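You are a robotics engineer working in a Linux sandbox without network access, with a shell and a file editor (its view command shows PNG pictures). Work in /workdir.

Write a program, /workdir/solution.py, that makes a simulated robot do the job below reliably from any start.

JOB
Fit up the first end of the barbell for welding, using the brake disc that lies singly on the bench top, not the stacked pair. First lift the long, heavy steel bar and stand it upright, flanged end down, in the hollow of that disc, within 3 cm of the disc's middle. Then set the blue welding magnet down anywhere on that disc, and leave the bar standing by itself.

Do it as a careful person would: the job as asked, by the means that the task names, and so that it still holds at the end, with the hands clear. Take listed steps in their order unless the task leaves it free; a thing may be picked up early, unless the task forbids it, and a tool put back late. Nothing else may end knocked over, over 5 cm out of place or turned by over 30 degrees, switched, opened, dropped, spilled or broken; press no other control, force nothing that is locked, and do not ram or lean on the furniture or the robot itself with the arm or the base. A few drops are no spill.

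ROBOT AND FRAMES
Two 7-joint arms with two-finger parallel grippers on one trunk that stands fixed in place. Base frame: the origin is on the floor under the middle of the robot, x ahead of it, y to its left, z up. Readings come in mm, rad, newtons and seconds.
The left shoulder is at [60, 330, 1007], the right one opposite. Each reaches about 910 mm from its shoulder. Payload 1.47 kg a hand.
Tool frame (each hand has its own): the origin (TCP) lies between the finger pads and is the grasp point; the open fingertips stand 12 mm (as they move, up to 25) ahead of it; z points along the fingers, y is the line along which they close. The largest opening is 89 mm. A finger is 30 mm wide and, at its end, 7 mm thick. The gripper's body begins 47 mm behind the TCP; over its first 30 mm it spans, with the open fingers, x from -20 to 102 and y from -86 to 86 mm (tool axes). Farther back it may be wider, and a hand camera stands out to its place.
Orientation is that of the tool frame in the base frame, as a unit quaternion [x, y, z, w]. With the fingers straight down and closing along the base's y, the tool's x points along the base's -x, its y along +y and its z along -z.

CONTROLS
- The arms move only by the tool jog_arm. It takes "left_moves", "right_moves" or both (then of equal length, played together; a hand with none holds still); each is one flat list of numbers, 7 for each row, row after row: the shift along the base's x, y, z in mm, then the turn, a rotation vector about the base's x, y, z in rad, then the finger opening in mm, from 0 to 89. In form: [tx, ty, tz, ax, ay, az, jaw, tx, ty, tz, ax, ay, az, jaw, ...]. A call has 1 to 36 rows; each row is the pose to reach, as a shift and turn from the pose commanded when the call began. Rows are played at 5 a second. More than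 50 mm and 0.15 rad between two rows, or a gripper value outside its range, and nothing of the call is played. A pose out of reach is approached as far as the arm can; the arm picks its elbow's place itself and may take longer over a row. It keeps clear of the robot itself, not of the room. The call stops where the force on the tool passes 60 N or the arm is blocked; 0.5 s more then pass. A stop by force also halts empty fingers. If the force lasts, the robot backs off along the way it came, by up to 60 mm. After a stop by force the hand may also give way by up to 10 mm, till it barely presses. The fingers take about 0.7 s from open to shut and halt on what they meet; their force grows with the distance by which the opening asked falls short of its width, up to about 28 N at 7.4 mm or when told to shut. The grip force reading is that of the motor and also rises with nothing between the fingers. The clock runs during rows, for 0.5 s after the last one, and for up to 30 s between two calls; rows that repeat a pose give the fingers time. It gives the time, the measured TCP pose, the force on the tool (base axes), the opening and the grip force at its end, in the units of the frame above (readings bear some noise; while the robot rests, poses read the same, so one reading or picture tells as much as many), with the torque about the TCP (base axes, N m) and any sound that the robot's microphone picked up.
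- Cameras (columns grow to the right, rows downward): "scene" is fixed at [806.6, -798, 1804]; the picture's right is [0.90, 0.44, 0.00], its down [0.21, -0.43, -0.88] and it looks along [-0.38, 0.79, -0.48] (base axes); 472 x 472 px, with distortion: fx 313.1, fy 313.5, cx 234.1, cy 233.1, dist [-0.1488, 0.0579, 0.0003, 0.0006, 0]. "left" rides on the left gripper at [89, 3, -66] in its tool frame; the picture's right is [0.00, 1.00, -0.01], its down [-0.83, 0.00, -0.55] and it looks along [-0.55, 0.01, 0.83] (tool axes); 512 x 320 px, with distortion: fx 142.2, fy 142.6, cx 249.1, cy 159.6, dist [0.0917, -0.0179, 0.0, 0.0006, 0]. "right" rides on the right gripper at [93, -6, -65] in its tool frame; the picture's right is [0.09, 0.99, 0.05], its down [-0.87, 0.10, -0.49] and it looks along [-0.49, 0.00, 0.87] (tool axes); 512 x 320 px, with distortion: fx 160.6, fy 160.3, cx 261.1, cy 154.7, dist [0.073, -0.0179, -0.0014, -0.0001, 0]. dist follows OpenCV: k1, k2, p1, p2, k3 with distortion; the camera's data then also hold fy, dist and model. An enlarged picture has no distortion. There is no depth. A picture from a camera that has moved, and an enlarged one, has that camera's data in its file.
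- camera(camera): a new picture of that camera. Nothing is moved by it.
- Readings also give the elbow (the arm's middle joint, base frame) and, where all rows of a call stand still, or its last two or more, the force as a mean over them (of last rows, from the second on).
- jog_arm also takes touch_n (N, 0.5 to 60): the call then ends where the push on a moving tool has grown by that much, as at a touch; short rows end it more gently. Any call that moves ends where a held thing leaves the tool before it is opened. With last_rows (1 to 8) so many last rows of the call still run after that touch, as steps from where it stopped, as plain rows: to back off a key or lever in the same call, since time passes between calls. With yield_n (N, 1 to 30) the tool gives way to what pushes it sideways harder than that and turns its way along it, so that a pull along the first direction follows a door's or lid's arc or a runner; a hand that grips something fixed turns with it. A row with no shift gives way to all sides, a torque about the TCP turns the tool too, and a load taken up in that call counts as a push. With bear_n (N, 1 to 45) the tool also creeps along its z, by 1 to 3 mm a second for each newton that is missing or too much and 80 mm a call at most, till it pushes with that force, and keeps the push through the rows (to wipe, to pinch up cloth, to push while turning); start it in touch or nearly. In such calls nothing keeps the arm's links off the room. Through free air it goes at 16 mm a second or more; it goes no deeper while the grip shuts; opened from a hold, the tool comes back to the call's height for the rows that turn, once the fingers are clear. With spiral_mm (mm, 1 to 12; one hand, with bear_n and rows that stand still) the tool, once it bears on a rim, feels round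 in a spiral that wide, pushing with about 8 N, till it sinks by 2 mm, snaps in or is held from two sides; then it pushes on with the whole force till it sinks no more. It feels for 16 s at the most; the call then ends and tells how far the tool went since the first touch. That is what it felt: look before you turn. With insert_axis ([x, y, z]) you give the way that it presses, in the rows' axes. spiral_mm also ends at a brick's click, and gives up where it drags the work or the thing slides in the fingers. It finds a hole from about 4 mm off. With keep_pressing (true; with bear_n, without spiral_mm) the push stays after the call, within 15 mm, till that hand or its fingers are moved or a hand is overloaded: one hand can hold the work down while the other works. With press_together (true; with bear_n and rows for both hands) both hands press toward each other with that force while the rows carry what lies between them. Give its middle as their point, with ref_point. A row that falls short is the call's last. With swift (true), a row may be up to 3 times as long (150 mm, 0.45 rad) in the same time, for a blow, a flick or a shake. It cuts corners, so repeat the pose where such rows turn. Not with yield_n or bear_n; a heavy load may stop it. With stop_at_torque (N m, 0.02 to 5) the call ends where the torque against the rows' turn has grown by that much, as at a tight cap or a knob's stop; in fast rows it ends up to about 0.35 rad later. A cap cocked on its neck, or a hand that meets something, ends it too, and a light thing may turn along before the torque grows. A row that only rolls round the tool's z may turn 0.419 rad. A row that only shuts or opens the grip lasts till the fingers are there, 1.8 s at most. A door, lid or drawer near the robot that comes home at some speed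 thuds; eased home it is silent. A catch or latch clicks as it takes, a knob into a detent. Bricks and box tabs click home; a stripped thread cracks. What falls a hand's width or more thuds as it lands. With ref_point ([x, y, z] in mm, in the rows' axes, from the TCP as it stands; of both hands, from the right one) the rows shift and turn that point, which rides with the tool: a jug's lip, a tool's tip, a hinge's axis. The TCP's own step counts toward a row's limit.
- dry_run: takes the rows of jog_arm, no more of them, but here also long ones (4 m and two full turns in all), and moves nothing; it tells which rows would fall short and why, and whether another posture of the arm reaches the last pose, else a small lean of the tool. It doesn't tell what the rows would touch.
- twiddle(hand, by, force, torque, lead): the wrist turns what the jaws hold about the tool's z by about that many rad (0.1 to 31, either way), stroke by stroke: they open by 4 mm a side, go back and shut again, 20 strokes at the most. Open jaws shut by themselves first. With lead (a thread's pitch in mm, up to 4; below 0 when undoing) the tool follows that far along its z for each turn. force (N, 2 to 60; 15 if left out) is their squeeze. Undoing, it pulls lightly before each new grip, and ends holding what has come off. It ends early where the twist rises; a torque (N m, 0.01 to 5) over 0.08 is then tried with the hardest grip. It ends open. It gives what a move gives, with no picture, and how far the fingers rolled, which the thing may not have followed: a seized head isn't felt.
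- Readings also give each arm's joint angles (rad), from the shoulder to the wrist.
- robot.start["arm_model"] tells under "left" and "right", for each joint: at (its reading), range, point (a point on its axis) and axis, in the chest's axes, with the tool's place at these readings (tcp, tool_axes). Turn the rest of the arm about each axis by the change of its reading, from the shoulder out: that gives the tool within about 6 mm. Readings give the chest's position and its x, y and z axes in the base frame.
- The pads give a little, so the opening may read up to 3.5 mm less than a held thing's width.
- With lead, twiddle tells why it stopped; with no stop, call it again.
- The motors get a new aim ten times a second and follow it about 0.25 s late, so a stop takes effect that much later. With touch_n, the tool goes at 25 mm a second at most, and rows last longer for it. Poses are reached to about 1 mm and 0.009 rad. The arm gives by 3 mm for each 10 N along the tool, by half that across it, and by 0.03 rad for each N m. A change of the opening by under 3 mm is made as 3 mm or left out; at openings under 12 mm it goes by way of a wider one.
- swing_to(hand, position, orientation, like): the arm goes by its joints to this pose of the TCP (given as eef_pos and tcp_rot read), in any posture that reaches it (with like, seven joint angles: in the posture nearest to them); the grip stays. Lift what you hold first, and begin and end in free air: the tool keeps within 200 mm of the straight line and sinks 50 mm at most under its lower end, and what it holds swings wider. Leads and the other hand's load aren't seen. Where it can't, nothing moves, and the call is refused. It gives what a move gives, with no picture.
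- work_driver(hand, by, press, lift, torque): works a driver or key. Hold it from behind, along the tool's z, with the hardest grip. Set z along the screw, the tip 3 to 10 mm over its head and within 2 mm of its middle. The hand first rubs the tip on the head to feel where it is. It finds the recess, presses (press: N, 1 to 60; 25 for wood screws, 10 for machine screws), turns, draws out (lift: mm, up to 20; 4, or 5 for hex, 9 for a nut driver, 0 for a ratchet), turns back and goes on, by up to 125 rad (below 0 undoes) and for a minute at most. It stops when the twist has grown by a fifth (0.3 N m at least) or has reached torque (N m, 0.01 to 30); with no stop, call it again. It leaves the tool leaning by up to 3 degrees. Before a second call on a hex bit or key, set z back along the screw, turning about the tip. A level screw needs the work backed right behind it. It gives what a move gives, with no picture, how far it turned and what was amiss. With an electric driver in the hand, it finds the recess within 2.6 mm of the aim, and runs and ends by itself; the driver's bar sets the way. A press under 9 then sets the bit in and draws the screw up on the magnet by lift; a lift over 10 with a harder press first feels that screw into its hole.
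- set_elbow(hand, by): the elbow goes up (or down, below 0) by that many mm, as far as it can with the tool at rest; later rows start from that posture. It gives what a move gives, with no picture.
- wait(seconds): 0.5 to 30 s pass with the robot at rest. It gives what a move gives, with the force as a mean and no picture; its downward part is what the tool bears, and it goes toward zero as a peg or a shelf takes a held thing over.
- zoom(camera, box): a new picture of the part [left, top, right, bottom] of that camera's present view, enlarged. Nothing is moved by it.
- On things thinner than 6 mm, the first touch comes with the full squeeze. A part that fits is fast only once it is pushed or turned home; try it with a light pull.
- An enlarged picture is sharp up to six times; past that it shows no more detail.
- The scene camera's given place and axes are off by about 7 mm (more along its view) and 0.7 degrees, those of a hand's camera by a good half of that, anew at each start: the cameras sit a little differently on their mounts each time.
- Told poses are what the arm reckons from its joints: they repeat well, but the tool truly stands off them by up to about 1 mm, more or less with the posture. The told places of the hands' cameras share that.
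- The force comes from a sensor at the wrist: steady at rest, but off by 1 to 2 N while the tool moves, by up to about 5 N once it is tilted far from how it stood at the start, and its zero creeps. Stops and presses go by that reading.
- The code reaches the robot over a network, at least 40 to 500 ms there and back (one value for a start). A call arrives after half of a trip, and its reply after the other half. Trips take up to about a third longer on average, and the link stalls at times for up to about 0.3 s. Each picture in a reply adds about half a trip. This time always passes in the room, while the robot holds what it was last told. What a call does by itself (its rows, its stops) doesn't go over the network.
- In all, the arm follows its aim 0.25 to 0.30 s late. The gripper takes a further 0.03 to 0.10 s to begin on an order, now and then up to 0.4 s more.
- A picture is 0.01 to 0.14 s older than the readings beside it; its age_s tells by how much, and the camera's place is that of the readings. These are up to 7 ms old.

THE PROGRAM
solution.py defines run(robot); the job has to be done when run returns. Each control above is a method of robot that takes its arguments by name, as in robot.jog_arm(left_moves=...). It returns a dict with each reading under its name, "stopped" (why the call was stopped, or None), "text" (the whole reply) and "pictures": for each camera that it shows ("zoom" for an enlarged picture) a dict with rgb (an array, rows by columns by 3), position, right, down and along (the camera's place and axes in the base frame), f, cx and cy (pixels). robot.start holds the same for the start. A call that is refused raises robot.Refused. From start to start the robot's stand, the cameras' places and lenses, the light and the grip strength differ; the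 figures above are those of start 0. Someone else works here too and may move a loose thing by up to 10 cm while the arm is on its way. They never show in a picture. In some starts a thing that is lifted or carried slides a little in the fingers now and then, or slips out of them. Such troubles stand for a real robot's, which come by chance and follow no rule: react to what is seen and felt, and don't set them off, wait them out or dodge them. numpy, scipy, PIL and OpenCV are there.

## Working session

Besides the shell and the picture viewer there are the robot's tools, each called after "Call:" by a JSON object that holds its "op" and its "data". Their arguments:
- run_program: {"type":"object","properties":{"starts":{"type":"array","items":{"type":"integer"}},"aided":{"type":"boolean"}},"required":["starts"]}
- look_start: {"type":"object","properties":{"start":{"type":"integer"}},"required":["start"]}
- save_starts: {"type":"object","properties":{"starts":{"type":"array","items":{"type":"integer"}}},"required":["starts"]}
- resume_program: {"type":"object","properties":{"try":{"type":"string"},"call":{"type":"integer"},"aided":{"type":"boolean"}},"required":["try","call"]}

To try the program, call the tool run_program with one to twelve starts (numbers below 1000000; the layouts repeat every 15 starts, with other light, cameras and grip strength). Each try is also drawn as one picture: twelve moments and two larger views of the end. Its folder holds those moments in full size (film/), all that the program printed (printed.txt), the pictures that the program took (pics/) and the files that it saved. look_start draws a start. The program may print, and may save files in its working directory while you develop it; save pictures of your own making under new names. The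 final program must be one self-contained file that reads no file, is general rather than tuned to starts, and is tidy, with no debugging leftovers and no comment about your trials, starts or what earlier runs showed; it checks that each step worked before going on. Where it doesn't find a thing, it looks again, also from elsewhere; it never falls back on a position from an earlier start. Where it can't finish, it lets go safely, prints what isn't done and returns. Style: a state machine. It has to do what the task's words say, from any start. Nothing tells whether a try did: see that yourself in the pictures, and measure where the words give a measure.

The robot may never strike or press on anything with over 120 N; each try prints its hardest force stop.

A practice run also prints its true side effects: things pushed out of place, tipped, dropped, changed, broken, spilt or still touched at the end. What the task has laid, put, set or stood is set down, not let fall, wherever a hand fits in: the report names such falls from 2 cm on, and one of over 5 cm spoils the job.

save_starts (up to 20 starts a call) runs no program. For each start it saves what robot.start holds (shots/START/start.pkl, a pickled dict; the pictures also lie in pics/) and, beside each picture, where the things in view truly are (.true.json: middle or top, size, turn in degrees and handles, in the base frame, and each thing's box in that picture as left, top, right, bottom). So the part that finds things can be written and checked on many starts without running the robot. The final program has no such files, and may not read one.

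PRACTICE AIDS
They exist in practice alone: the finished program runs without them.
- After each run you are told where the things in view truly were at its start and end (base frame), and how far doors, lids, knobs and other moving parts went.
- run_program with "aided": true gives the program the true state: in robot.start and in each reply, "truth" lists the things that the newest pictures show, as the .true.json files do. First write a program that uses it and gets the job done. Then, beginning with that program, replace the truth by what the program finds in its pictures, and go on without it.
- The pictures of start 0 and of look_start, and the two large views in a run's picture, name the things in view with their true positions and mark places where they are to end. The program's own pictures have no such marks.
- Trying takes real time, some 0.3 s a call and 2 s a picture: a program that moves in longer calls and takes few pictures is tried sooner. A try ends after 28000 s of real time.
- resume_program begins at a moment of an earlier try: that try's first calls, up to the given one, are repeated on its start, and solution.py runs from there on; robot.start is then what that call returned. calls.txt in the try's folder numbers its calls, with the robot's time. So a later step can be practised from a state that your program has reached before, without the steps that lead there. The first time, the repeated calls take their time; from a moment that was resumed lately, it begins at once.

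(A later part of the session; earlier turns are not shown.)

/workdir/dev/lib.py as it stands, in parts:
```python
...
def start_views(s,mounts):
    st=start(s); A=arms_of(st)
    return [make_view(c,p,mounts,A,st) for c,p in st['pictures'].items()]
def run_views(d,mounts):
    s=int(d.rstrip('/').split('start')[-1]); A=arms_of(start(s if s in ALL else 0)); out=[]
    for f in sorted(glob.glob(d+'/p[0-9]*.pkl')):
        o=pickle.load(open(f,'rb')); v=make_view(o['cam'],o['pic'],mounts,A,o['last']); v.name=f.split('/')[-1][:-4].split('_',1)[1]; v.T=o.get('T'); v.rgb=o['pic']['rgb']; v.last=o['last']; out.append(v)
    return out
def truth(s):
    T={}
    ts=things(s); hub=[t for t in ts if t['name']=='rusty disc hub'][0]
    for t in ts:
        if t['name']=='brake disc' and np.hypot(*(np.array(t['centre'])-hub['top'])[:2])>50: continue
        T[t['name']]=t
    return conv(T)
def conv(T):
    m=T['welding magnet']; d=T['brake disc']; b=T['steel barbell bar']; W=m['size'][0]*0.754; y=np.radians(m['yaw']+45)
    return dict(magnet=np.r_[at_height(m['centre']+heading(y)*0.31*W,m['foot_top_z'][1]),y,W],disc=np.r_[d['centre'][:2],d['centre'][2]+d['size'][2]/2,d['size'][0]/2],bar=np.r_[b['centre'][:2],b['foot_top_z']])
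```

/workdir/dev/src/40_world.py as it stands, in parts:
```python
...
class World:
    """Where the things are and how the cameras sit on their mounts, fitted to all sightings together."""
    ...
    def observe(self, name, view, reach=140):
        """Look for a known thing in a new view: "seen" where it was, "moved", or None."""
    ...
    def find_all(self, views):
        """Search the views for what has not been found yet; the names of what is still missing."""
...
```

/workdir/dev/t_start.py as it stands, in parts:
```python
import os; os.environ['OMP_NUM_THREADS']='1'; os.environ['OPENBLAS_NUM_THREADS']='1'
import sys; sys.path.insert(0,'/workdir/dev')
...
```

```bash
cd /workdir; cat dev/e4.py; cat dev/mont.py dev/pm.py dev/tab2.py dev/lg.sh; python dev/tab2.py 2>/dev/null | head -50; ls runs/009_start0 runs/009_start0/*/ | head -80
```

```text
import numpy as np, pickle
from scipy.spatial.transform import Rotation as Rot
np.set_printoptions(precision=2,suppress=True,linewidth=200)
UP=np.array([0,0,1.])
LOG=open('log.txt','w')
def log(*a): print(*a,file=LOG,flush=True)
def heading(a): return np.array([np.cos(a),np.sin(a),0])
def azim(v): return np.arctan2(v[1],v[0])
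def aim(az,pitch=0.):
    "camera on top/far side; pitch down"
    z=heading(az)*np.cos(pitch)-UP*np.sin(pitch); x=heading(az)*np.sin(pitch)+UP*np.cos(pitch)
    return Rot.from_matrix(np.c_[x,np.cross(z,x),z])
class Rig:
    def __init__(s,robot):
        s.r=robot; s.last=robot.start; s.T={}; s.n=0; s.note(robot.start)
        s.cmd={h:s.pose(h) for h in('left','right')}; s.jaw={'left':89,'right':89}
        s.sh={h:np.array(robot.start['arm_model'][h]['point'][0])+robot.start['chest position'] for h in s.cmd}
    def note(s,o):
        for t in o.get('truth',[]):
            if t['name']=='brake disc' and 'rusty disc hub' in s.T and np.hypot(*(np.array(t['centre'])-s.T['rusty disc hub']['top'])[:2])>120: continue
            s.T[t['name']]=t
    def pose(s,h): return np.array(s.last[h+'_eef_pos']),Rot.from_quat(s.last[h+'_tcp_rot'])
    def show(s,hs,tag=''):
        l=s.last; s.note(l); b=s.T['steel barbell bar']
        extra=[x for x in l['text'].split('\n') if not x.startswith(('left_','right_','time','chest','left joints','right joints'))]
        now=dict(bar=(b['centre'],b['foot_top_z'][0],b['tilt']),mag=(s.T['welding magnet']['centre'],s.T['welding magnet']['yaw']),hub=s.T['rusty disc hub']['top'])
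        log(tag,l['time'],str({k:v for k,v in now.items() if v!=getattr(s,'was',{}).get(k)}).replace('.0','').replace(', ',' '),extra); s.was=now
        for h in hs:
            p,q=s.pose(h)
            f=lambda v,n=1:' '.join(f'{x:.{n}f}' for x in v)
            log('  ',h[0],f(p,0),'|e',f(p-s.cmd[h][0]),'|F',f(l[h+'_ft_force']),'|T',f(l[h+'_torque'],2),'|w',l[h+'_width'],'|q',f(l[h+'_joint angles']),'|el',f(l[h+'_elbow'],0))
    def move(s,goals,step=40,astep=0.13,n=None,hold=0,tag='',**k):
        D={h:(np.array(g[0])-s.cmd[h][0],np.zeros(3) if g[1] is None else (g[1]*s.cmd[h][1].inv()).as_rotvec()) for h,g in goals.items()}
        n=n or int(max(1,*[np.ceil(max(np.linalg.norm(d)/step,np.linalg.norm(a)/astep)) for d,a in D.values()]))
        n=min(n,36-hold)
        rows={h+'_moves':[float(v) for i in list(range(1,n+1))+[n]*hold for v in [*(d*i/n),*(a*i/n),s.jaw[h]]] for h,(d,a) in D.items()}
        s.last=s.r.jog_arm(**rows,**k)
        for h,(d,a) in D.items():
            s.cmd[h]=(s.cmd[h][0]+d,Rot.from_rotvec(a)*s.cmd[h][1])
        s.show(goals,tag)
        for h in D:
            if s.last['stopped'] or np.linalg.norm(s.pose(h)[0]-s.cmd[h][0])>10: s.cmd[h]=(s.pose(h)[0],s.pose(h)[1] if np.linalg.norm(D[h][1])>0.01 else s.cmd[h][1])
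    def shift(s,hs,d,**k): s.move({h:(s.cmd[h][0]+d,None) for h in hs},**k)
    def grip(s,hs,w,n=1):
        for h in hs: s.jaw[h]=w
        s.shift(hs,np.zeros(3),n=n,tag=f'grip{w}')
    def wait(s,hs,t=1): s.last=s.r.wait(seconds=t); s.show(hs,'wait')
    def pic(s,c,name,box=None):
        o=s.r.camera(camera=c) if box is None else s.r.zoom(camera=c,box=[int(b) for b in box])
        p=o['pictures'][c if box is None else 'zoom']; s.note(o); s.n+=1
        pickle.dump(dict(pic=p,cam=c,T=dict(s.T),last={k:v for k,v in s.last.items() if k!='pictures'}),open(f'p{s.n:02d}_{name}_{c}.pkl','wb'))
        return p
def run(robot):
    r=Rig(robot); B=['left','right']
    bar=lambda:np.array(r.T['steel barbell bar']['centre'])*[1,1,0]
    hub=lambda:np.array(r.T['rusty disc hub']['top'])*[1,1,0]
    zb=r.T['steel barbell bar']['foot_top_z'][0]
    az={'left':azim((bar()+hub())/2-r.sh['left']),'right':azim(bar()-r.sh['right'])}
    dist=np.linalg.norm((bar()-r.sh['right'])[:2])
    zl=min(zb+450,1007+np.sqrt(880**2-dist**2)-80,1330); z={'right':zl,'left':max(zl+230,1430)}
    log(az,z)
    # retract, fingers down
    r.move({h:(r.sh[h]*[1,1,0]+heading(azim(r.cmd[h][0]-r.sh[h]))*200+UP*1350,None) for h in B},tag='retract')
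    for h in B: r.pic(h,'retract')
    m=robot.start['arm_model']
    sg={h:np.sign(m[h]['axis'][6][2]*m[h]['at'][6]) for h in B}
    r.move({h:(r.sh[h]*[1,1,0]+heading(0)*200+UP*1350,aim(sg[h]*np.pi/2,np.pi/2)) for h in B},tag='yaw90')
    for h in B: r.pic(h,'yaw90')
    a=azim(hub()-r.sh['right'])
    r.move({'left':(bar()-heading(az['left'])*160+UP*z['left'],aim(az['left'])),'right':(hub()-heading(a)*60+UP*(zb+280),aim(a,1.0))},tag='look')
    for h in B: r.pic(h,'look')
    r.move({'right':(bar()-heading(az['right'])*160+UP*z['right'],aim(az['right']))},tag='standoff')
    r.pic('right','standoff')
    r.move({h:(bar()-heading(az[h])*70+UP*z[h],None) for h in B},tag='pre')
    for h in B: r.pic(h,'pre')
    r.move({h:(bar()+UP*z[h],None) for h in B},step=15,tag='in')
    for h in B: r.pic(h,'in')
    r.wait(B)
    r.grip(B,40); r.grip(B,0); r.wait(B)
    r.shift(B,UP*20,step=4,tag='lift');r.wait(B)
    r.shift(B,UP*55,step=8,tag='lift');r.wait(B)
    for h in B+['scene']: r.pic(h,'lifted')
    d=hub()-bar()
    for i in range(3): r.shift(B,d/3,step=8,tag='carry',hold=3)
    for h in B+['scene']: r.pic(h,'over')
    r.shift(B,hub()-bar(),step=5,tag='corr')
    r.shift(B,-UP*50,step=5,tag='down',touch_n=6); r.wait(B)
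    r.shift(B,-UP*30,step=1,tag='down',touch_n=5); r.wait(B)
    r.grip(B,38); r.wait(B,2)
    r.grip(B,89); r.wait(B,1)
    for h in B: r.pic(h,'open')
    r.move({h:(r.cmd[h][0]-heading(az[h])*110,None) for h in B},step=15,tag='out')
    for h in B+['scene']: r.pic(h,'out')
    r.move({'left':(r.sh['left']*[1,1,0]+[250,0,1500],aim(0,0.3))},tag='park')
    H=['right']
    def mag():
        m=r.T['welding magnet']; return np.array(m['centre'])*[1,1,0]+heading(np.radians(m['yaw']+45))*13,np.radians(m['yaw']+135)
    m,ma=mag()
    r.move({'right':(m+UP*(zb+300),aim(ma,np.pi/2))},tag='abovemag'); r.pic('right','mag300')
    m,ma=mag()
    r.move({'right':(m+UP*(zb+110),aim(ma,np.pi/2))},tag='abovemag'); r.pic('right','mag110')
    m,ma=mag()
    r.move({'right':(m+UP*(zb+55),aim(ma,np.pi/2))},tag='abovemag'); r.pic('right','mag55')
    r.move({'right':(m+UP*(zb+5),None)},step=2,touch_n=4,tag='touch'); r.pic('right','mag0')
    r.shift(H,UP*9,tag='up')
    r.grip(H,0); r.wait(H); r.pic('right','held')
    zg=r.cmd['right'][0][2]
    r.shift(H,UP*5,step=1,tag='lift'); r.wait(H)
    r.shift(H,UP*70,step=10,tag='lift'); r.wait(H); r.pic('right','heldup')
    R=r.T['brake disc']['size'][0]/2
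    pa=azim(r.sh['right']-hub())%(2*np.pi)-0.5
    r.move({'right':(r.cmd['right'][0],aim(pa,np.pi/2))},tag='turn')
    r.move({'right':(hub()+heading(pa)*R*0.8+UP*(zg+75),None)},step=15,tag='carry'); r.pic('right','magover'); r.pic('scene','magover')
    r.shift(H,-UP*45,step=2,touch_n=3,tag='down'); r.wait(H)
    r.grip(H,89)
    r.shift(H,UP*30,step=10); r.shift(H,UP*100+heading(pa)*80,step=20); r.pic('right','end')
import sys
from PIL import Image
def mont(files,out,cols=3,scale=1):
    ims=[Image.open(f) if isinstance(f,str) else Image.fromarray(f) for f in files]
    ims=[i.resize((int(i.width*scale),int(i.height*scale)),Image.LANCZOS) for i in ims]
    w=max(i.width for i in ims);h=max(i.height for i in ims)
    W=Image.new('RGB',(w*cols,h*((len(ims)+cols-1)//cols)))
    for k,i in enumerate(ims): W.paste(i,(w*(k%cols),h*(k//cols)))
    W.save(out)
if __name__=='__main__': mont(sys.argv[3:],'/workdir/dev/a.png',int(sys.argv[1]),float(sys.argv[2]))
import sys,glob,pickle
sys.path.insert(0,'/workdir/dev')
from mont import mont
d=sys.argv[1]
fs=[sorted(glob.glob(f'{d}/p*_{n}.pkl'))[0] for n in sys.argv[3:]]
mont([pickle.load(open(f,'rb'))['pic']['rgb'] for f in fs],'/workdir/dev/a.png',int(sys.argv[2]))
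import json,pickle,sys,glob
def things(s):
    T=[]
    for c in ['scene','left','right']:
        for t in json.load(open(f'/workdir/shots/{s}/pics/000_{c}.true.json'))['things']:
            k=(t['name'],tuple(t.get('centre',t.get('top'))))
            if k not in [x[0] for x in T]: T.append((k,t))
    return [t for k,t in T]
if __name__=='__main__':
  ss=[int(a) for a in sys.argv[1:]] or sorted((int(x.split('/')[-1]) for x in glob.glob('/workdir/shots/*')),key=lambda s:(s%15,s))
  for s in ss:
    T=things(s)
    st=pickle.load(open(f'/workdir/shots/{s}/start.pkl','rb'))
    o=f"{s%15:2d} {s:3d} cam{[int(v) for v in st['pictures']['scene']['position']]} "
    for t in T:
        if t['name'] in('steel barbell bar','welding magnet','brake disc'):
            o+=f"{t['name'].split()[-1][:3]}{[int(v) for v in t['centre']]}/{int(t['yaw'])}/{t['tilt']} "
    print(o.replace(', ',','))
#!/bin/bash
# compact log: dir from to
sed -n "/^$2/,/^$3/p" $1/log.txt | sed 's/ |q .*//; s/the force on the tool changed by.*/touch/; s/ \[\]$//; s/ |e [^|]*|/ |/' | tr -d "'{}" | awk '/^ /{printf "%s",$0;next}{printf "\n%s",$0}' | cut -c1-${4:-260}; echo
 0   0 cam[806,-798,1804] bar[550,232,1329]/-84/0 mag[531,-211,855]/-84/90 dis[625,3,870]/-84/0 
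 0  15 cam[673,-584,2101] bar[550,232,1329]/-84/0 mag[531,-211,855]/-84/90 dis[625,3,870]/-84/0 
 0  30 cam[865,739,1911] bar[550,232,1329]/-84/0 mag[531,-211,855]/-84/90 dis[625,3,870]/-84/0 
 1   1 cam[660,-630,2184] bar[475,323,1395]/-94/0 mag[366,-167,900]/-94/90 dis[513,53,916]/-94/0 
 1  16 cam[-312,576,1939] bar[475,323,1395]/-94/0 mag[366,-167,900]/-94/90 dis[513,53,916]/-94/0 
 1  31 cam[-337,864,2240] bar[475,323,1395]/-94/0 mag[366,-167,900]/-94/90 dis[513,53,916]/-94/0 
 2   2 cam[740,567,2166] bar[514,194,1398]/-96/0 mag[402,-234,900]/-96/90 dis[538,-45,916]/-96/0 
 2  17 cam[650,-599,2188] bar[514,194,1398]/-96/0 mag[402,-234,900]/-96/90 dis[538,-45,916]/-96/0 
 2  32 cam[724,790,1936] bar[514,194,1398]/-96/0 mag[402,-234,900]/-96/90 dis[538,-45,916]/-96/0 
 3   3 cam[609,880,1937] bar[552,300,1387]/-92/0 mag[469,-136,890]/-92/90 dis[593,62,906]/-92/0 
 3  18 cam[-185,562,1975] bar[552,300,1387]/-92/0 mag[469,-136,890]/-92/90 dis[593,62,906]/-92/0 
 3  33 cam[759,-576,2213] bar[552,300,1387]/-92/0 mag[469,-136,890]/-92/90 dis[593,62,906]/-92/0 
 4   4 cam[788,-741,1962] bar[529,316,1332]/-87/0 mag[481,-120,853]/-87/90 dis[587,85,868]/-87/0 
 4  19 cam[914,-593,2041] bar[529,316,1332]/-87/0 mag[481,-120,853]/-87/90 dis[587,85,868]/-87/0 
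 5   5 cam[1014,-812,2099] bar[580,164,1520]/-90/0 mag[505,-334,976]/-90/90 dis[636,-103,993]/-90/0 
 5  20 cam[1012,-698,2230] bar[580,164,1520]/-90/0 mag[505,-334,976]/-90/90 dis[636,-103,993]/-90/0 
 6   6 cam[679,-799,1963] bar[454,316,1360]/-104/0 mag[418,-155,872]/-89/90 dis[543,69,909]/-88/19 dis[616,254,887]/142/0 
 6  21 cam[678,707,2104] bar[454,316,1360]/-104/0 mag[418,-155,872]/-89/90 dis[542,67,909]/-88/19 dis[616,254,887]/142/0 
 6  36 cam[808,-749,1960] bar[454,316,1360]/-104/0 mag[418,-155,872]/-89/90 dis[542,67,909]/-88/19 dis[616,254,887]/142/0 
 6  51 cam[390,-893,1871] bar[454,316,1360]/-104/0 mag[418,-155,872]/-89/90 dis[542,66,909]/-88/18 dis[615,254,887]/142/0 
 6  66 cam[820,-629,2083] bar[454,316,1360]/-104/0 mag[418,-155,872]/-89/90 dis[542,66,909]/-88/19 dis[616,254,887]/142/0 
 7   7 cam[657,-609,1800] bar[487,297,1215]/-89/0 mag[427,-143,781]/-89/90 dis[540,62,794]/-89/0 
 7  22 cam[817,-461,1891] bar[487,297,1215]/-89/0 mag[427,-143,781]/-89/90 dis[540,62,794]/-89/0 
 8   8 cam[517,-526,1992] bar[502,287,1231]/-88/0 mag[452,-167,793]/-88/90 dis[563,47,806]/-88/0 
 8  23 cam[593,-783,1823] bar[502,287,1231]/-88/0 mag[452,-167,793]/-88/90 dis[563,47,806]/-88/0 
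 9   9 cam[775,-527,2264] bar[480,276,1435]/-96/0 mag[360,-167,921]/-96/90 dis[503,28,937]/-96/0 
 9  24 cam[803,743,2046] bar[480,276,1435]/-96/0 mag[360,-167,921]/-96/90 dis[503,28,937]/-96/0 
10  10 cam[793,-700,1845] bar[560,187,1239]/-95/0 mag[451,-244,794]/-95/90 dis[586,-52,808]/-95/0 
10  25 cam[742,-572,1981] bar[560,187,1239]/-95/0 mag[451,-244,794]/-95/90 dis[586,-52,808]/-95/0 
11  11 cam[836,-453,2161] bar[509,364,1323]/-90/0 mag[438,-118,850]/-90/90 dis[564,105,864]/-90/0 
11  26 cam[-237,601,1869] bar[509,364,1323]/-90/0 mag[438,-118,850]/-90/90 dis[564,105,864]/-90/0 
12  12 cam[733,-761,2208] bar[585,540,1516]/-84/0 mag[560,30,972]/-84/90 dis[669,276,989]/-84/0 
12  27 cam[975,-904,1736] bar[585,540,1516]/-84/0 mag[560,30,972]/-84/90 dis[669,276,989]/-84/0 
12  42 cam[1115,-655,2123] bar[585,540,1516]/-84/0 mag[560,30,972]/-84/90 dis[669,276,989]/-84/0 
13  13 cam[750,648,1813] bar[473,220,1213]/-92/0 mag[390,-210,779]/-92/90 dis[513,-14,792]/-92/0 
13  28 cam[809,-549,1867] bar[473,220,1213]/-92/0 mag[390,-210,779]/-92/90 dis[513,-14,792]/-92/0 
14  14 cam[1200,500,2327] bar[250,739,1566]/-39/0 mag[593,366,1006]/-39/90 dis[495,615,1024]/-39/0 
14  29 cam[1343,-144,1966] bar[250,739,1566]/-39/0 mag[593,366,1006]/-39/90 dis[495,615,1024]/-39/0 
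14  44 cam[1299,159,2215] bar[250,739,1566]/-39/0 mag[593,366,1006]/-39/90 dis[495,615,1024]/-39/0 
14  59 cam[1231,530,2280] bar[250,739,1566]/-39/0 mag[593,366,1006]/-39/90 dis[495,615,1024]/-39/0 
runs/009_start0:
calls.txt
film
film.png
log.txt
p01_retract_left.pkl
p02_retract_right.pkl
p03_yaw90_left.pkl
p04_yaw90_right.pkl
p05_look_left.pkl
p06_look_right.pkl
p07_standoff_right.pkl
p08_pre_left.pkl
p09_pre_right.pkl
p10_in_left.pkl
p11_in_right.pkl
p12_lifted_left.pkl
p13_lifted_right.pkl
p14_lifted_scene.pkl
p15_over_left.pkl
p16_over_right.pkl
p17_over_scene.pkl
p18_open_left.pkl
p19_open_right.pkl
p20_out_left.pkl
p21_out_right.pkl
p22_out_scene.pkl
p23_mag300_right.pkl
p24_mag110_right.pkl
p25_mag55_right.pkl
p26_mag0_right.pkl
p27_held_right.pkl
p28_heldup_right.pkl
p29_magover_right.pkl
p30_magover_scene.pkl
p31_end_right.pkl
pics
printed.txt
solution.py

runs/009_start0/film/:
00_0s.png
01_13s.png
02_23s.png
03_29s.png
04_42s.png
05_51s.png
06_62s.png
07_72s.png
08_89s.png
09_94s.png
10_103s.png
11_113s.png

runs/009_start0/pics/:
000_left.json
000_left.png
000_right.json
000_right.png
000_scene.json
000_scene.png
002_left.json
002_left.png
003_right.json
003_right.png
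006_left.json
006_left.png
007_right.json
007_right.png
009_left.json
009_left.png
010_right.json
010_right.png
013_right.json
013_right.png
015_left.json
015_left.png
016_right.json
016_right.png
018_left.json
```

View /workdir/start0/pics/000_scene.png

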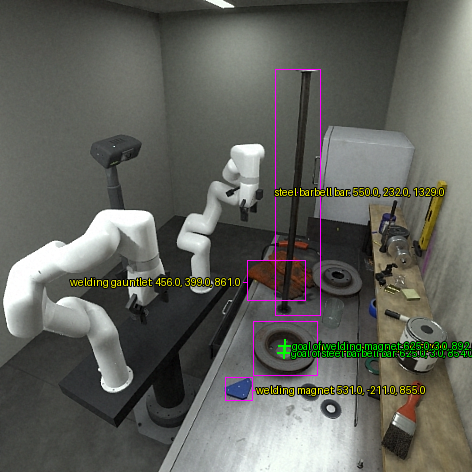

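```bash
cd /workdir; cat > dev/t_run.py <<'E'
import os; os.environ['OMP_NUM_THREADS']='1'; os.environ['OPENBLAS_NUM_THREADS']='1'
import sys; sys.path.insert(0,'/workdir/dev')
from lib import *
def f(v,n=0): return ' '.join(f'{x:.{n}f}' for x in v)
def rep(w,T):
    o=''
    c=lambda th:len(th.sightings)
    if w.magnet: o+=f"| mag {c(w.magnet)}: {f((w.magnet.state-T['magnet'])*[1,1,1,57.3,1])} "
    if w.bar: o+=f"| bar {c(w.bar)}: {f(w.bar.state[:2]-T['bar'][:2],1)} r{w.bar.radius:.1f} "
    if w.disc: o+=f"| disc {c(w.disc)}: {f(w.disc.state[:4]-T['disc'])} "
    return o+f' cost {w.cost:.1f}'
def one(d):
    s=int(d.split('start')[-1]); w=World(); V=start_views(s,w.mounts); T=truth(s); R=run_views(d,w.mounts); o=[d]
    t=time.time(); miss=w.find_all(V+R[:4]); o.append(f'  survey {time.time()-t:.0f}s {miss} '+rep(w,T))
    for v in R[4:]:
        if v.name.startswith('lifted'): break
        t=time.time(); r=[w.observe(n,v) for n in('bar','disc','magnet') if getattr(w,n)]
        o.append(f'  {v.name} {time.time()-t:.0f}s {r} '+rep(w,conv(v.T)))
    return '\n'.join(o)
if __name__=='__main__':
    from multiprocessing import Pool
    for o in Pool(2).imap(one,sys.argv[1:] or sorted(glob.glob('runs/009*')+glob.glob('runs/010*'))): print(o)
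E
python dev/t_run.py
```

```text
runs/009_start0
  survey 6s [] | mag 6: 0 -1 9 0 1 | bar 4: -1.2 -0.2 r13.2 | disc 4: -1 -1 6 -3  cost 7.8
  look_left 0s ['seen', 'seen', None] | mag 6: 1 0 4 1 1 | bar 5: -0.5 0.2 r13.3 | disc 5: -1 3 -0 -2  cost 12.0
  look_right 0s ['seen', 'seen', None] | mag 6: 1 -1 3 1 1 | bar 6: -0.8 0.2 r13.4 | disc 6: -1 1 -0 -1  cost 15.3
  standoff_right 0s ['seen', None, None] | mag 6: 1 -1 3 1 1 | bar 7: -0.4 -0.0 r13.5 | disc 6: -1 1 -1 -1  cost 15.4
  pre_left 0s [None, None, None] | mag 6: 1 -1 3 1 1 | bar 7: -0.4 -0.0 r13.5 | disc 6: -1 1 -1 -1  cost 15.4
  pre_right 0s ['seen', None, None] | mag 6: 1 -1 3 1 1 | bar 8: -0.3 -0.1 r13.5 | disc 6: -1 1 -1 -1  cost 15.7
  in_left 0s ['seen', None, None] | mag 6: 1 -1 2 1 1 | bar 9: -0.8 0.1 r13.6 | disc 6: -1 1 -1 -1  cost 16.5
  in_right 0s ['seen', None, None] | mag 6: 1 -1 1 1 1 | bar 10: -0.8 -0.0 r13.6 | disc 6: -1 1 -2 -1  cost 16.9
runs/009_start11
  survey 5s [] | mag 7: 0 -4 -4 1 2 | bar 4: 0.2 0.3 r14.4 | disc 7: 3 -2 -8 -1  cost 7.4
  look_left 0s ['seen', None, None] | mag 7: -0 -4 -4 1 2 | bar 5: -0.2 -1.1 r14.5 | disc 7: 2 -3 -8 -2  cost 8.3
  look_right 0s ['seen', 'seen', 'seen'] | mag 8: 0 -1 -1 1 2 | bar 6: -0.5 -0.9 r14.3 | disc 8: 0 1 -2 -1  cost 19.9
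  standoff_right 0s ['seen', None, None] | mag 8: 0 -1 -1 1 2 | bar 7: -0.6 -0.9 r14.4 | disc 8: 0 1 -2 -1  cost 20.2
  pre_left 0s [None, None, None] | mag 8: 0 -1 -1 1 2 | bar 7: -0.6 -0.9 r14.4 | disc 8: 0 1 -2 -1  cost 20.2
  pre_right 0s ['seen', None, None] | mag 8: 0 -1 -2 1 2 | bar 8: -0.6 -0.9 r14.4 | disc 8: 0 1 -3 -1  cost 20.6
  in_left 0s ['seen', None, None] | mag 8: 1 -1 -2 1 2 | bar 9: -0.9 -0.8 r14.5 | disc 8: -0 1 -3 -1  cost 20.8
  in_right 0s ['moved', None, None] | mag 8: 1 -1 -3 1 2 | bar 1: 29.3 68.0 r14.5 | disc 8: 0 1 -4 -1  cost 21.5
runs/009_start13
  survey 5s [] | mag 6: 3 1 -3 0 2 | bar 6: 0.4 2.1 r13.1 | disc 5: 1 2 -6 2  cost 6.4
  look_left 0s ['seen', 'seen', None] | mag 6: 2 2 -2 0 2 | bar 7: -1.8 1.2 r13.0 | disc 6: -0 2 -6 2  cost 9.6
  look_right 0s ['seen', 'seen', 'seen'] | mag 7: 1 1 -1 0 2 | bar 8: -0.6 1.1 r13.1 | disc 7: -0 1 -6 2  cost 11.2
  standoff_right 0s ['seen', None, None] | mag 7: 1 1 -2 0 2 | bar 9: -0.3 1.0 r13.1 | disc 7: 0 1 -6 2  cost 11.6
  pre_left 0s [None, None, None] | mag 7: 1 1 -2 0 2 | bar 9: -0.3 1.0 r13.1 | disc 7: 0 1 -6 2  cost 11.6
  pre_right 0s ['seen', None, None] | mag 7: 1 1 -2 0 2 | bar 10: -0.2 1.0 r13.2 | disc 7: 0 1 -7 2  cost 11.9
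  in_left 0s ['seen', None, None] | mag 7: 1 1 -2 0 2 | bar 11: -0.3 0.9 r13.2 | disc 7: 0 1 -7 2  cost 12.3
  in_right 0s ['seen', None, None] | mag 7: 2 1 -3 0 2 | bar 12: -0.1 0.9 r13.2 | disc 7: 0 1 -8 2  cost 12.6
runs/010_start12
  survey 0s ['bar', 'disc', 'magnet']  cost 0.0
  look_left 0s []  cost 0.0
  look_right 0s []  cost 0.0
  pre_left 0s []  cost 0.0
  in_left 0s []  cost 0.0
runs/010_start14
  survey 5s [] | mag 5: -1 0 -3 0 1 | bar 2: -0.4 0.3 r15.3 | disc 4: -1 0 -4 -1  cost 5.2
  look_left 0s ['seen', None, None] | mag 5: -1 0 -3 0 1 | bar 3: 0.0 -1.0 r15.2 | disc 4: -1 -0 -3 -1  cost 5.3
  look_right 0s ['seen', 'seen', 'seen'] | mag 6: -1 0 -2 1 1 | bar 4: 0.0 -1.0 r15.3 | disc 5: -2 -0 -3 -1  cost 6.3
  pre_left 0s ['seen', None, None] | mag 6: -1 0 -2 1 1 | bar 5: 0.2 -1.3 r15.3 | disc 5: -2 -0 -2 -1  cost 6.9
  in_left 0s [None, None, None] | mag 6: -1 0 -2 1 1 | bar 5: 0.2 -1.3 r15.3 | disc 5: -2 -0 -2 -1  cost 6.9
runs/010_start16
  survey 5s [] | mag 5: -2 1 0 1 1 | bar 4: 3.2 0.1 r15.5 | disc 5: -4 2 -2 -3  cost 6.6
  look_left 0s ['seen', 'seen', None] | mag 5: -1 1 1 1 1 | bar 5: 0.9 0.0 r15.4 | disc 6: -2 2 -1 -2  cost 9.6
  look_right 0s [None, 'seen', 'seen'] | mag 6: -0 1 1 1 1 | bar 5: 0.3 0.2 r15.3 | disc 7: -2 1 -1 -1  cost 11.5
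  standoff_right 0s ['seen', None, None] | mag 6: 0 0 1 1 1 | bar 6: 0.0 0.2 r15.4 | disc 7: -2 1 -1 -2  cost 13.0
  pre_left 0s [None, None, None] | mag 6: 0 0 1 1 1 | bar 6: 0.0 0.2 r15.4 | disc 7: -2 1 -1 -2  cost 13.0
  pre_right 0s ['seen', None, None] | mag 6: 0 0 0 1 1 | bar 7: -0.0 0.1 r15.4 | disc 7: -2 1 -1 -2  cost 13.4
  in_left 0s ['seen', None, None] | mag 6: 0 0 -0 1 1 | bar 8: -0.4 -0.2 r15.4 | disc 7: -2 1 -2 -2  cost 14.6
  in_right 0s ['moved', None, None] | mag 6: 0 0 -0 1 1 | bar 1: 23.4 63.0 r15.4 | disc 7: -2 1 -2 -2  cost 14.7
runs/010_start28
  survey 6s [] | mag 4: -3 5 2 1 1 | bar 5: -7.1 4.7 r13.0 | disc 5: -6 6 -4 1  cost 7.2
  look_left 0s ['seen', 'seen', None] | mag 4: -2 5 6 1 0 | bar 6: -6.6 2.9 r12.9 | disc 6: -6 4 1 0  cost 8.5
  look_right 0s ['seen', 'seen', None] | mag 4: 2 -1 -1 1 1 | bar 7: -1.8 2.1 r13.0 | disc 7: -0 -0 -7 1  cost 10.9
  standoff_right 0s ['seen', None, None] | mag 4: 1 -1 -1 1 1 | bar 8: -0.1 1.6 r13.1 | disc 7: 0 0 -7 1  cost 12.0
  pre_left 0s [None, None, None] | mag 4: 1 -1 -1 1 1 | bar 8: -0.1 1.6 r13.1 | disc 7: 0 0 -7 1  cost 12.0
  pre_right 0s ['seen', None, None] | mag 4: 1 -1 -1 1 1 | bar 9: 0.1 1.6 r13.1 | disc 7: 0 0 -8 1  cost 12.3
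  in_left 0s ['seen', None, None] | mag 4: 2 -1 -2 1 1 | bar 10: 0.0 1.5 r13.1 | disc 7: 0 0 -8 1  cost 12.6
  in_right 0s ['seen', None, None] | mag 4: 2 -0 -1 1 1 | bar 11: 0.1 1.4 r13.1 | disc 7: 0 0 -7 1  cost 13.0
runs/010_start29
  survey 5s [] | mag 5: -1 -2 2 1 -0 | bar 2: 1.6 -5.4 r15.4 | disc 4: -1 -3 1 -3  cost 5.5
  look_left 0s ['seen', None, None] | mag 5: -1 -1 1 1 0 | bar 3: 0.6 0.3 r15.6 | disc 4: -0 -2 -0 -2  cost 6.2
  look_right 0s ['seen', 'seen', None] | mag 5: -1 -1 2 1 0 | bar 4: 0.3 -0.2 r15.5 | disc 5: -1 -2 0 -2  cost 7.5
  pre_left 0s [None, None, None] | mag 5: -1 -1 2 1 0 | bar 4: 0.3 -0.2 r15.5 | disc 5: -1 -2 0 -2  cost 7.5
  in_left 0s ['seen', None, None] | mag 5: -1 -1 1 1 0 | bar 5: -0.2 -1.0 r15.6 | disc 5: -1 -2 -1 -2  cost 8.2
runs/010_start5
  survey 4s [] | mag 4: -2 -1 -3 0 1 | bar 2: -3.9 -6.9 r15.1 | disc 3: -3 -3 -2 -1  cost 3.0
  look_left 0s ['seen', 'seen', None] | mag 4: -1 -1 -4 0 1 | bar 3: -2.3 -3.0 r15.3 | disc 4: -1 -1 -6 -1  cost 4.7
  look_right 0s ['seen', 'seen', None] | mag 4: -2 -1 -2 0 1 | bar 4: -0.1 -3.3 r15.3 | disc 5: -1 -1 -5 -0  cost 6.5
  standoff_right 0s ['seen', None, None] | mag 4: -1 -1 -2 0 1 | bar 5: -1.4 -1.3 r15.2 | disc 5: -1 -1 -4 -0  cost 7.4
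  pre_left 0s [None, None, None] | mag 4: -1 -1 -2 0 1 | bar 5: -1.4 -1.3 r15.2 | disc 5: -1 -1 -4 -0  cost 7.4
  pre_right 0s ['seen', None, None] | mag 4: -1 -1 -2 0 1 | bar 6: -1.4 -1.3 r15.2 | disc 5: -1 -1 -4 -0  cost 7.6
  in_left 0s ['seen', None, None] | mag 4: -1 -1 -2 0 1 | bar 7: -1.4 -1.3 r15.2 | disc 5: -1 -1 -4 -0  cost 7.7
  in_right 0s ['seen', None, None] | mag 4: -1 -1 -2 0 1 | bar 8: -1.4 -1.2 r15.2 | disc 5: -1 -1 -4 -0  cost 7.9
```

```bash
cd /workdir; python dev/pm.py runs/009_start11 3 look_left look_right standoff_right pre_left pre_right in_left in_right lifted_left lifted_right
```

```text
(no output)
```

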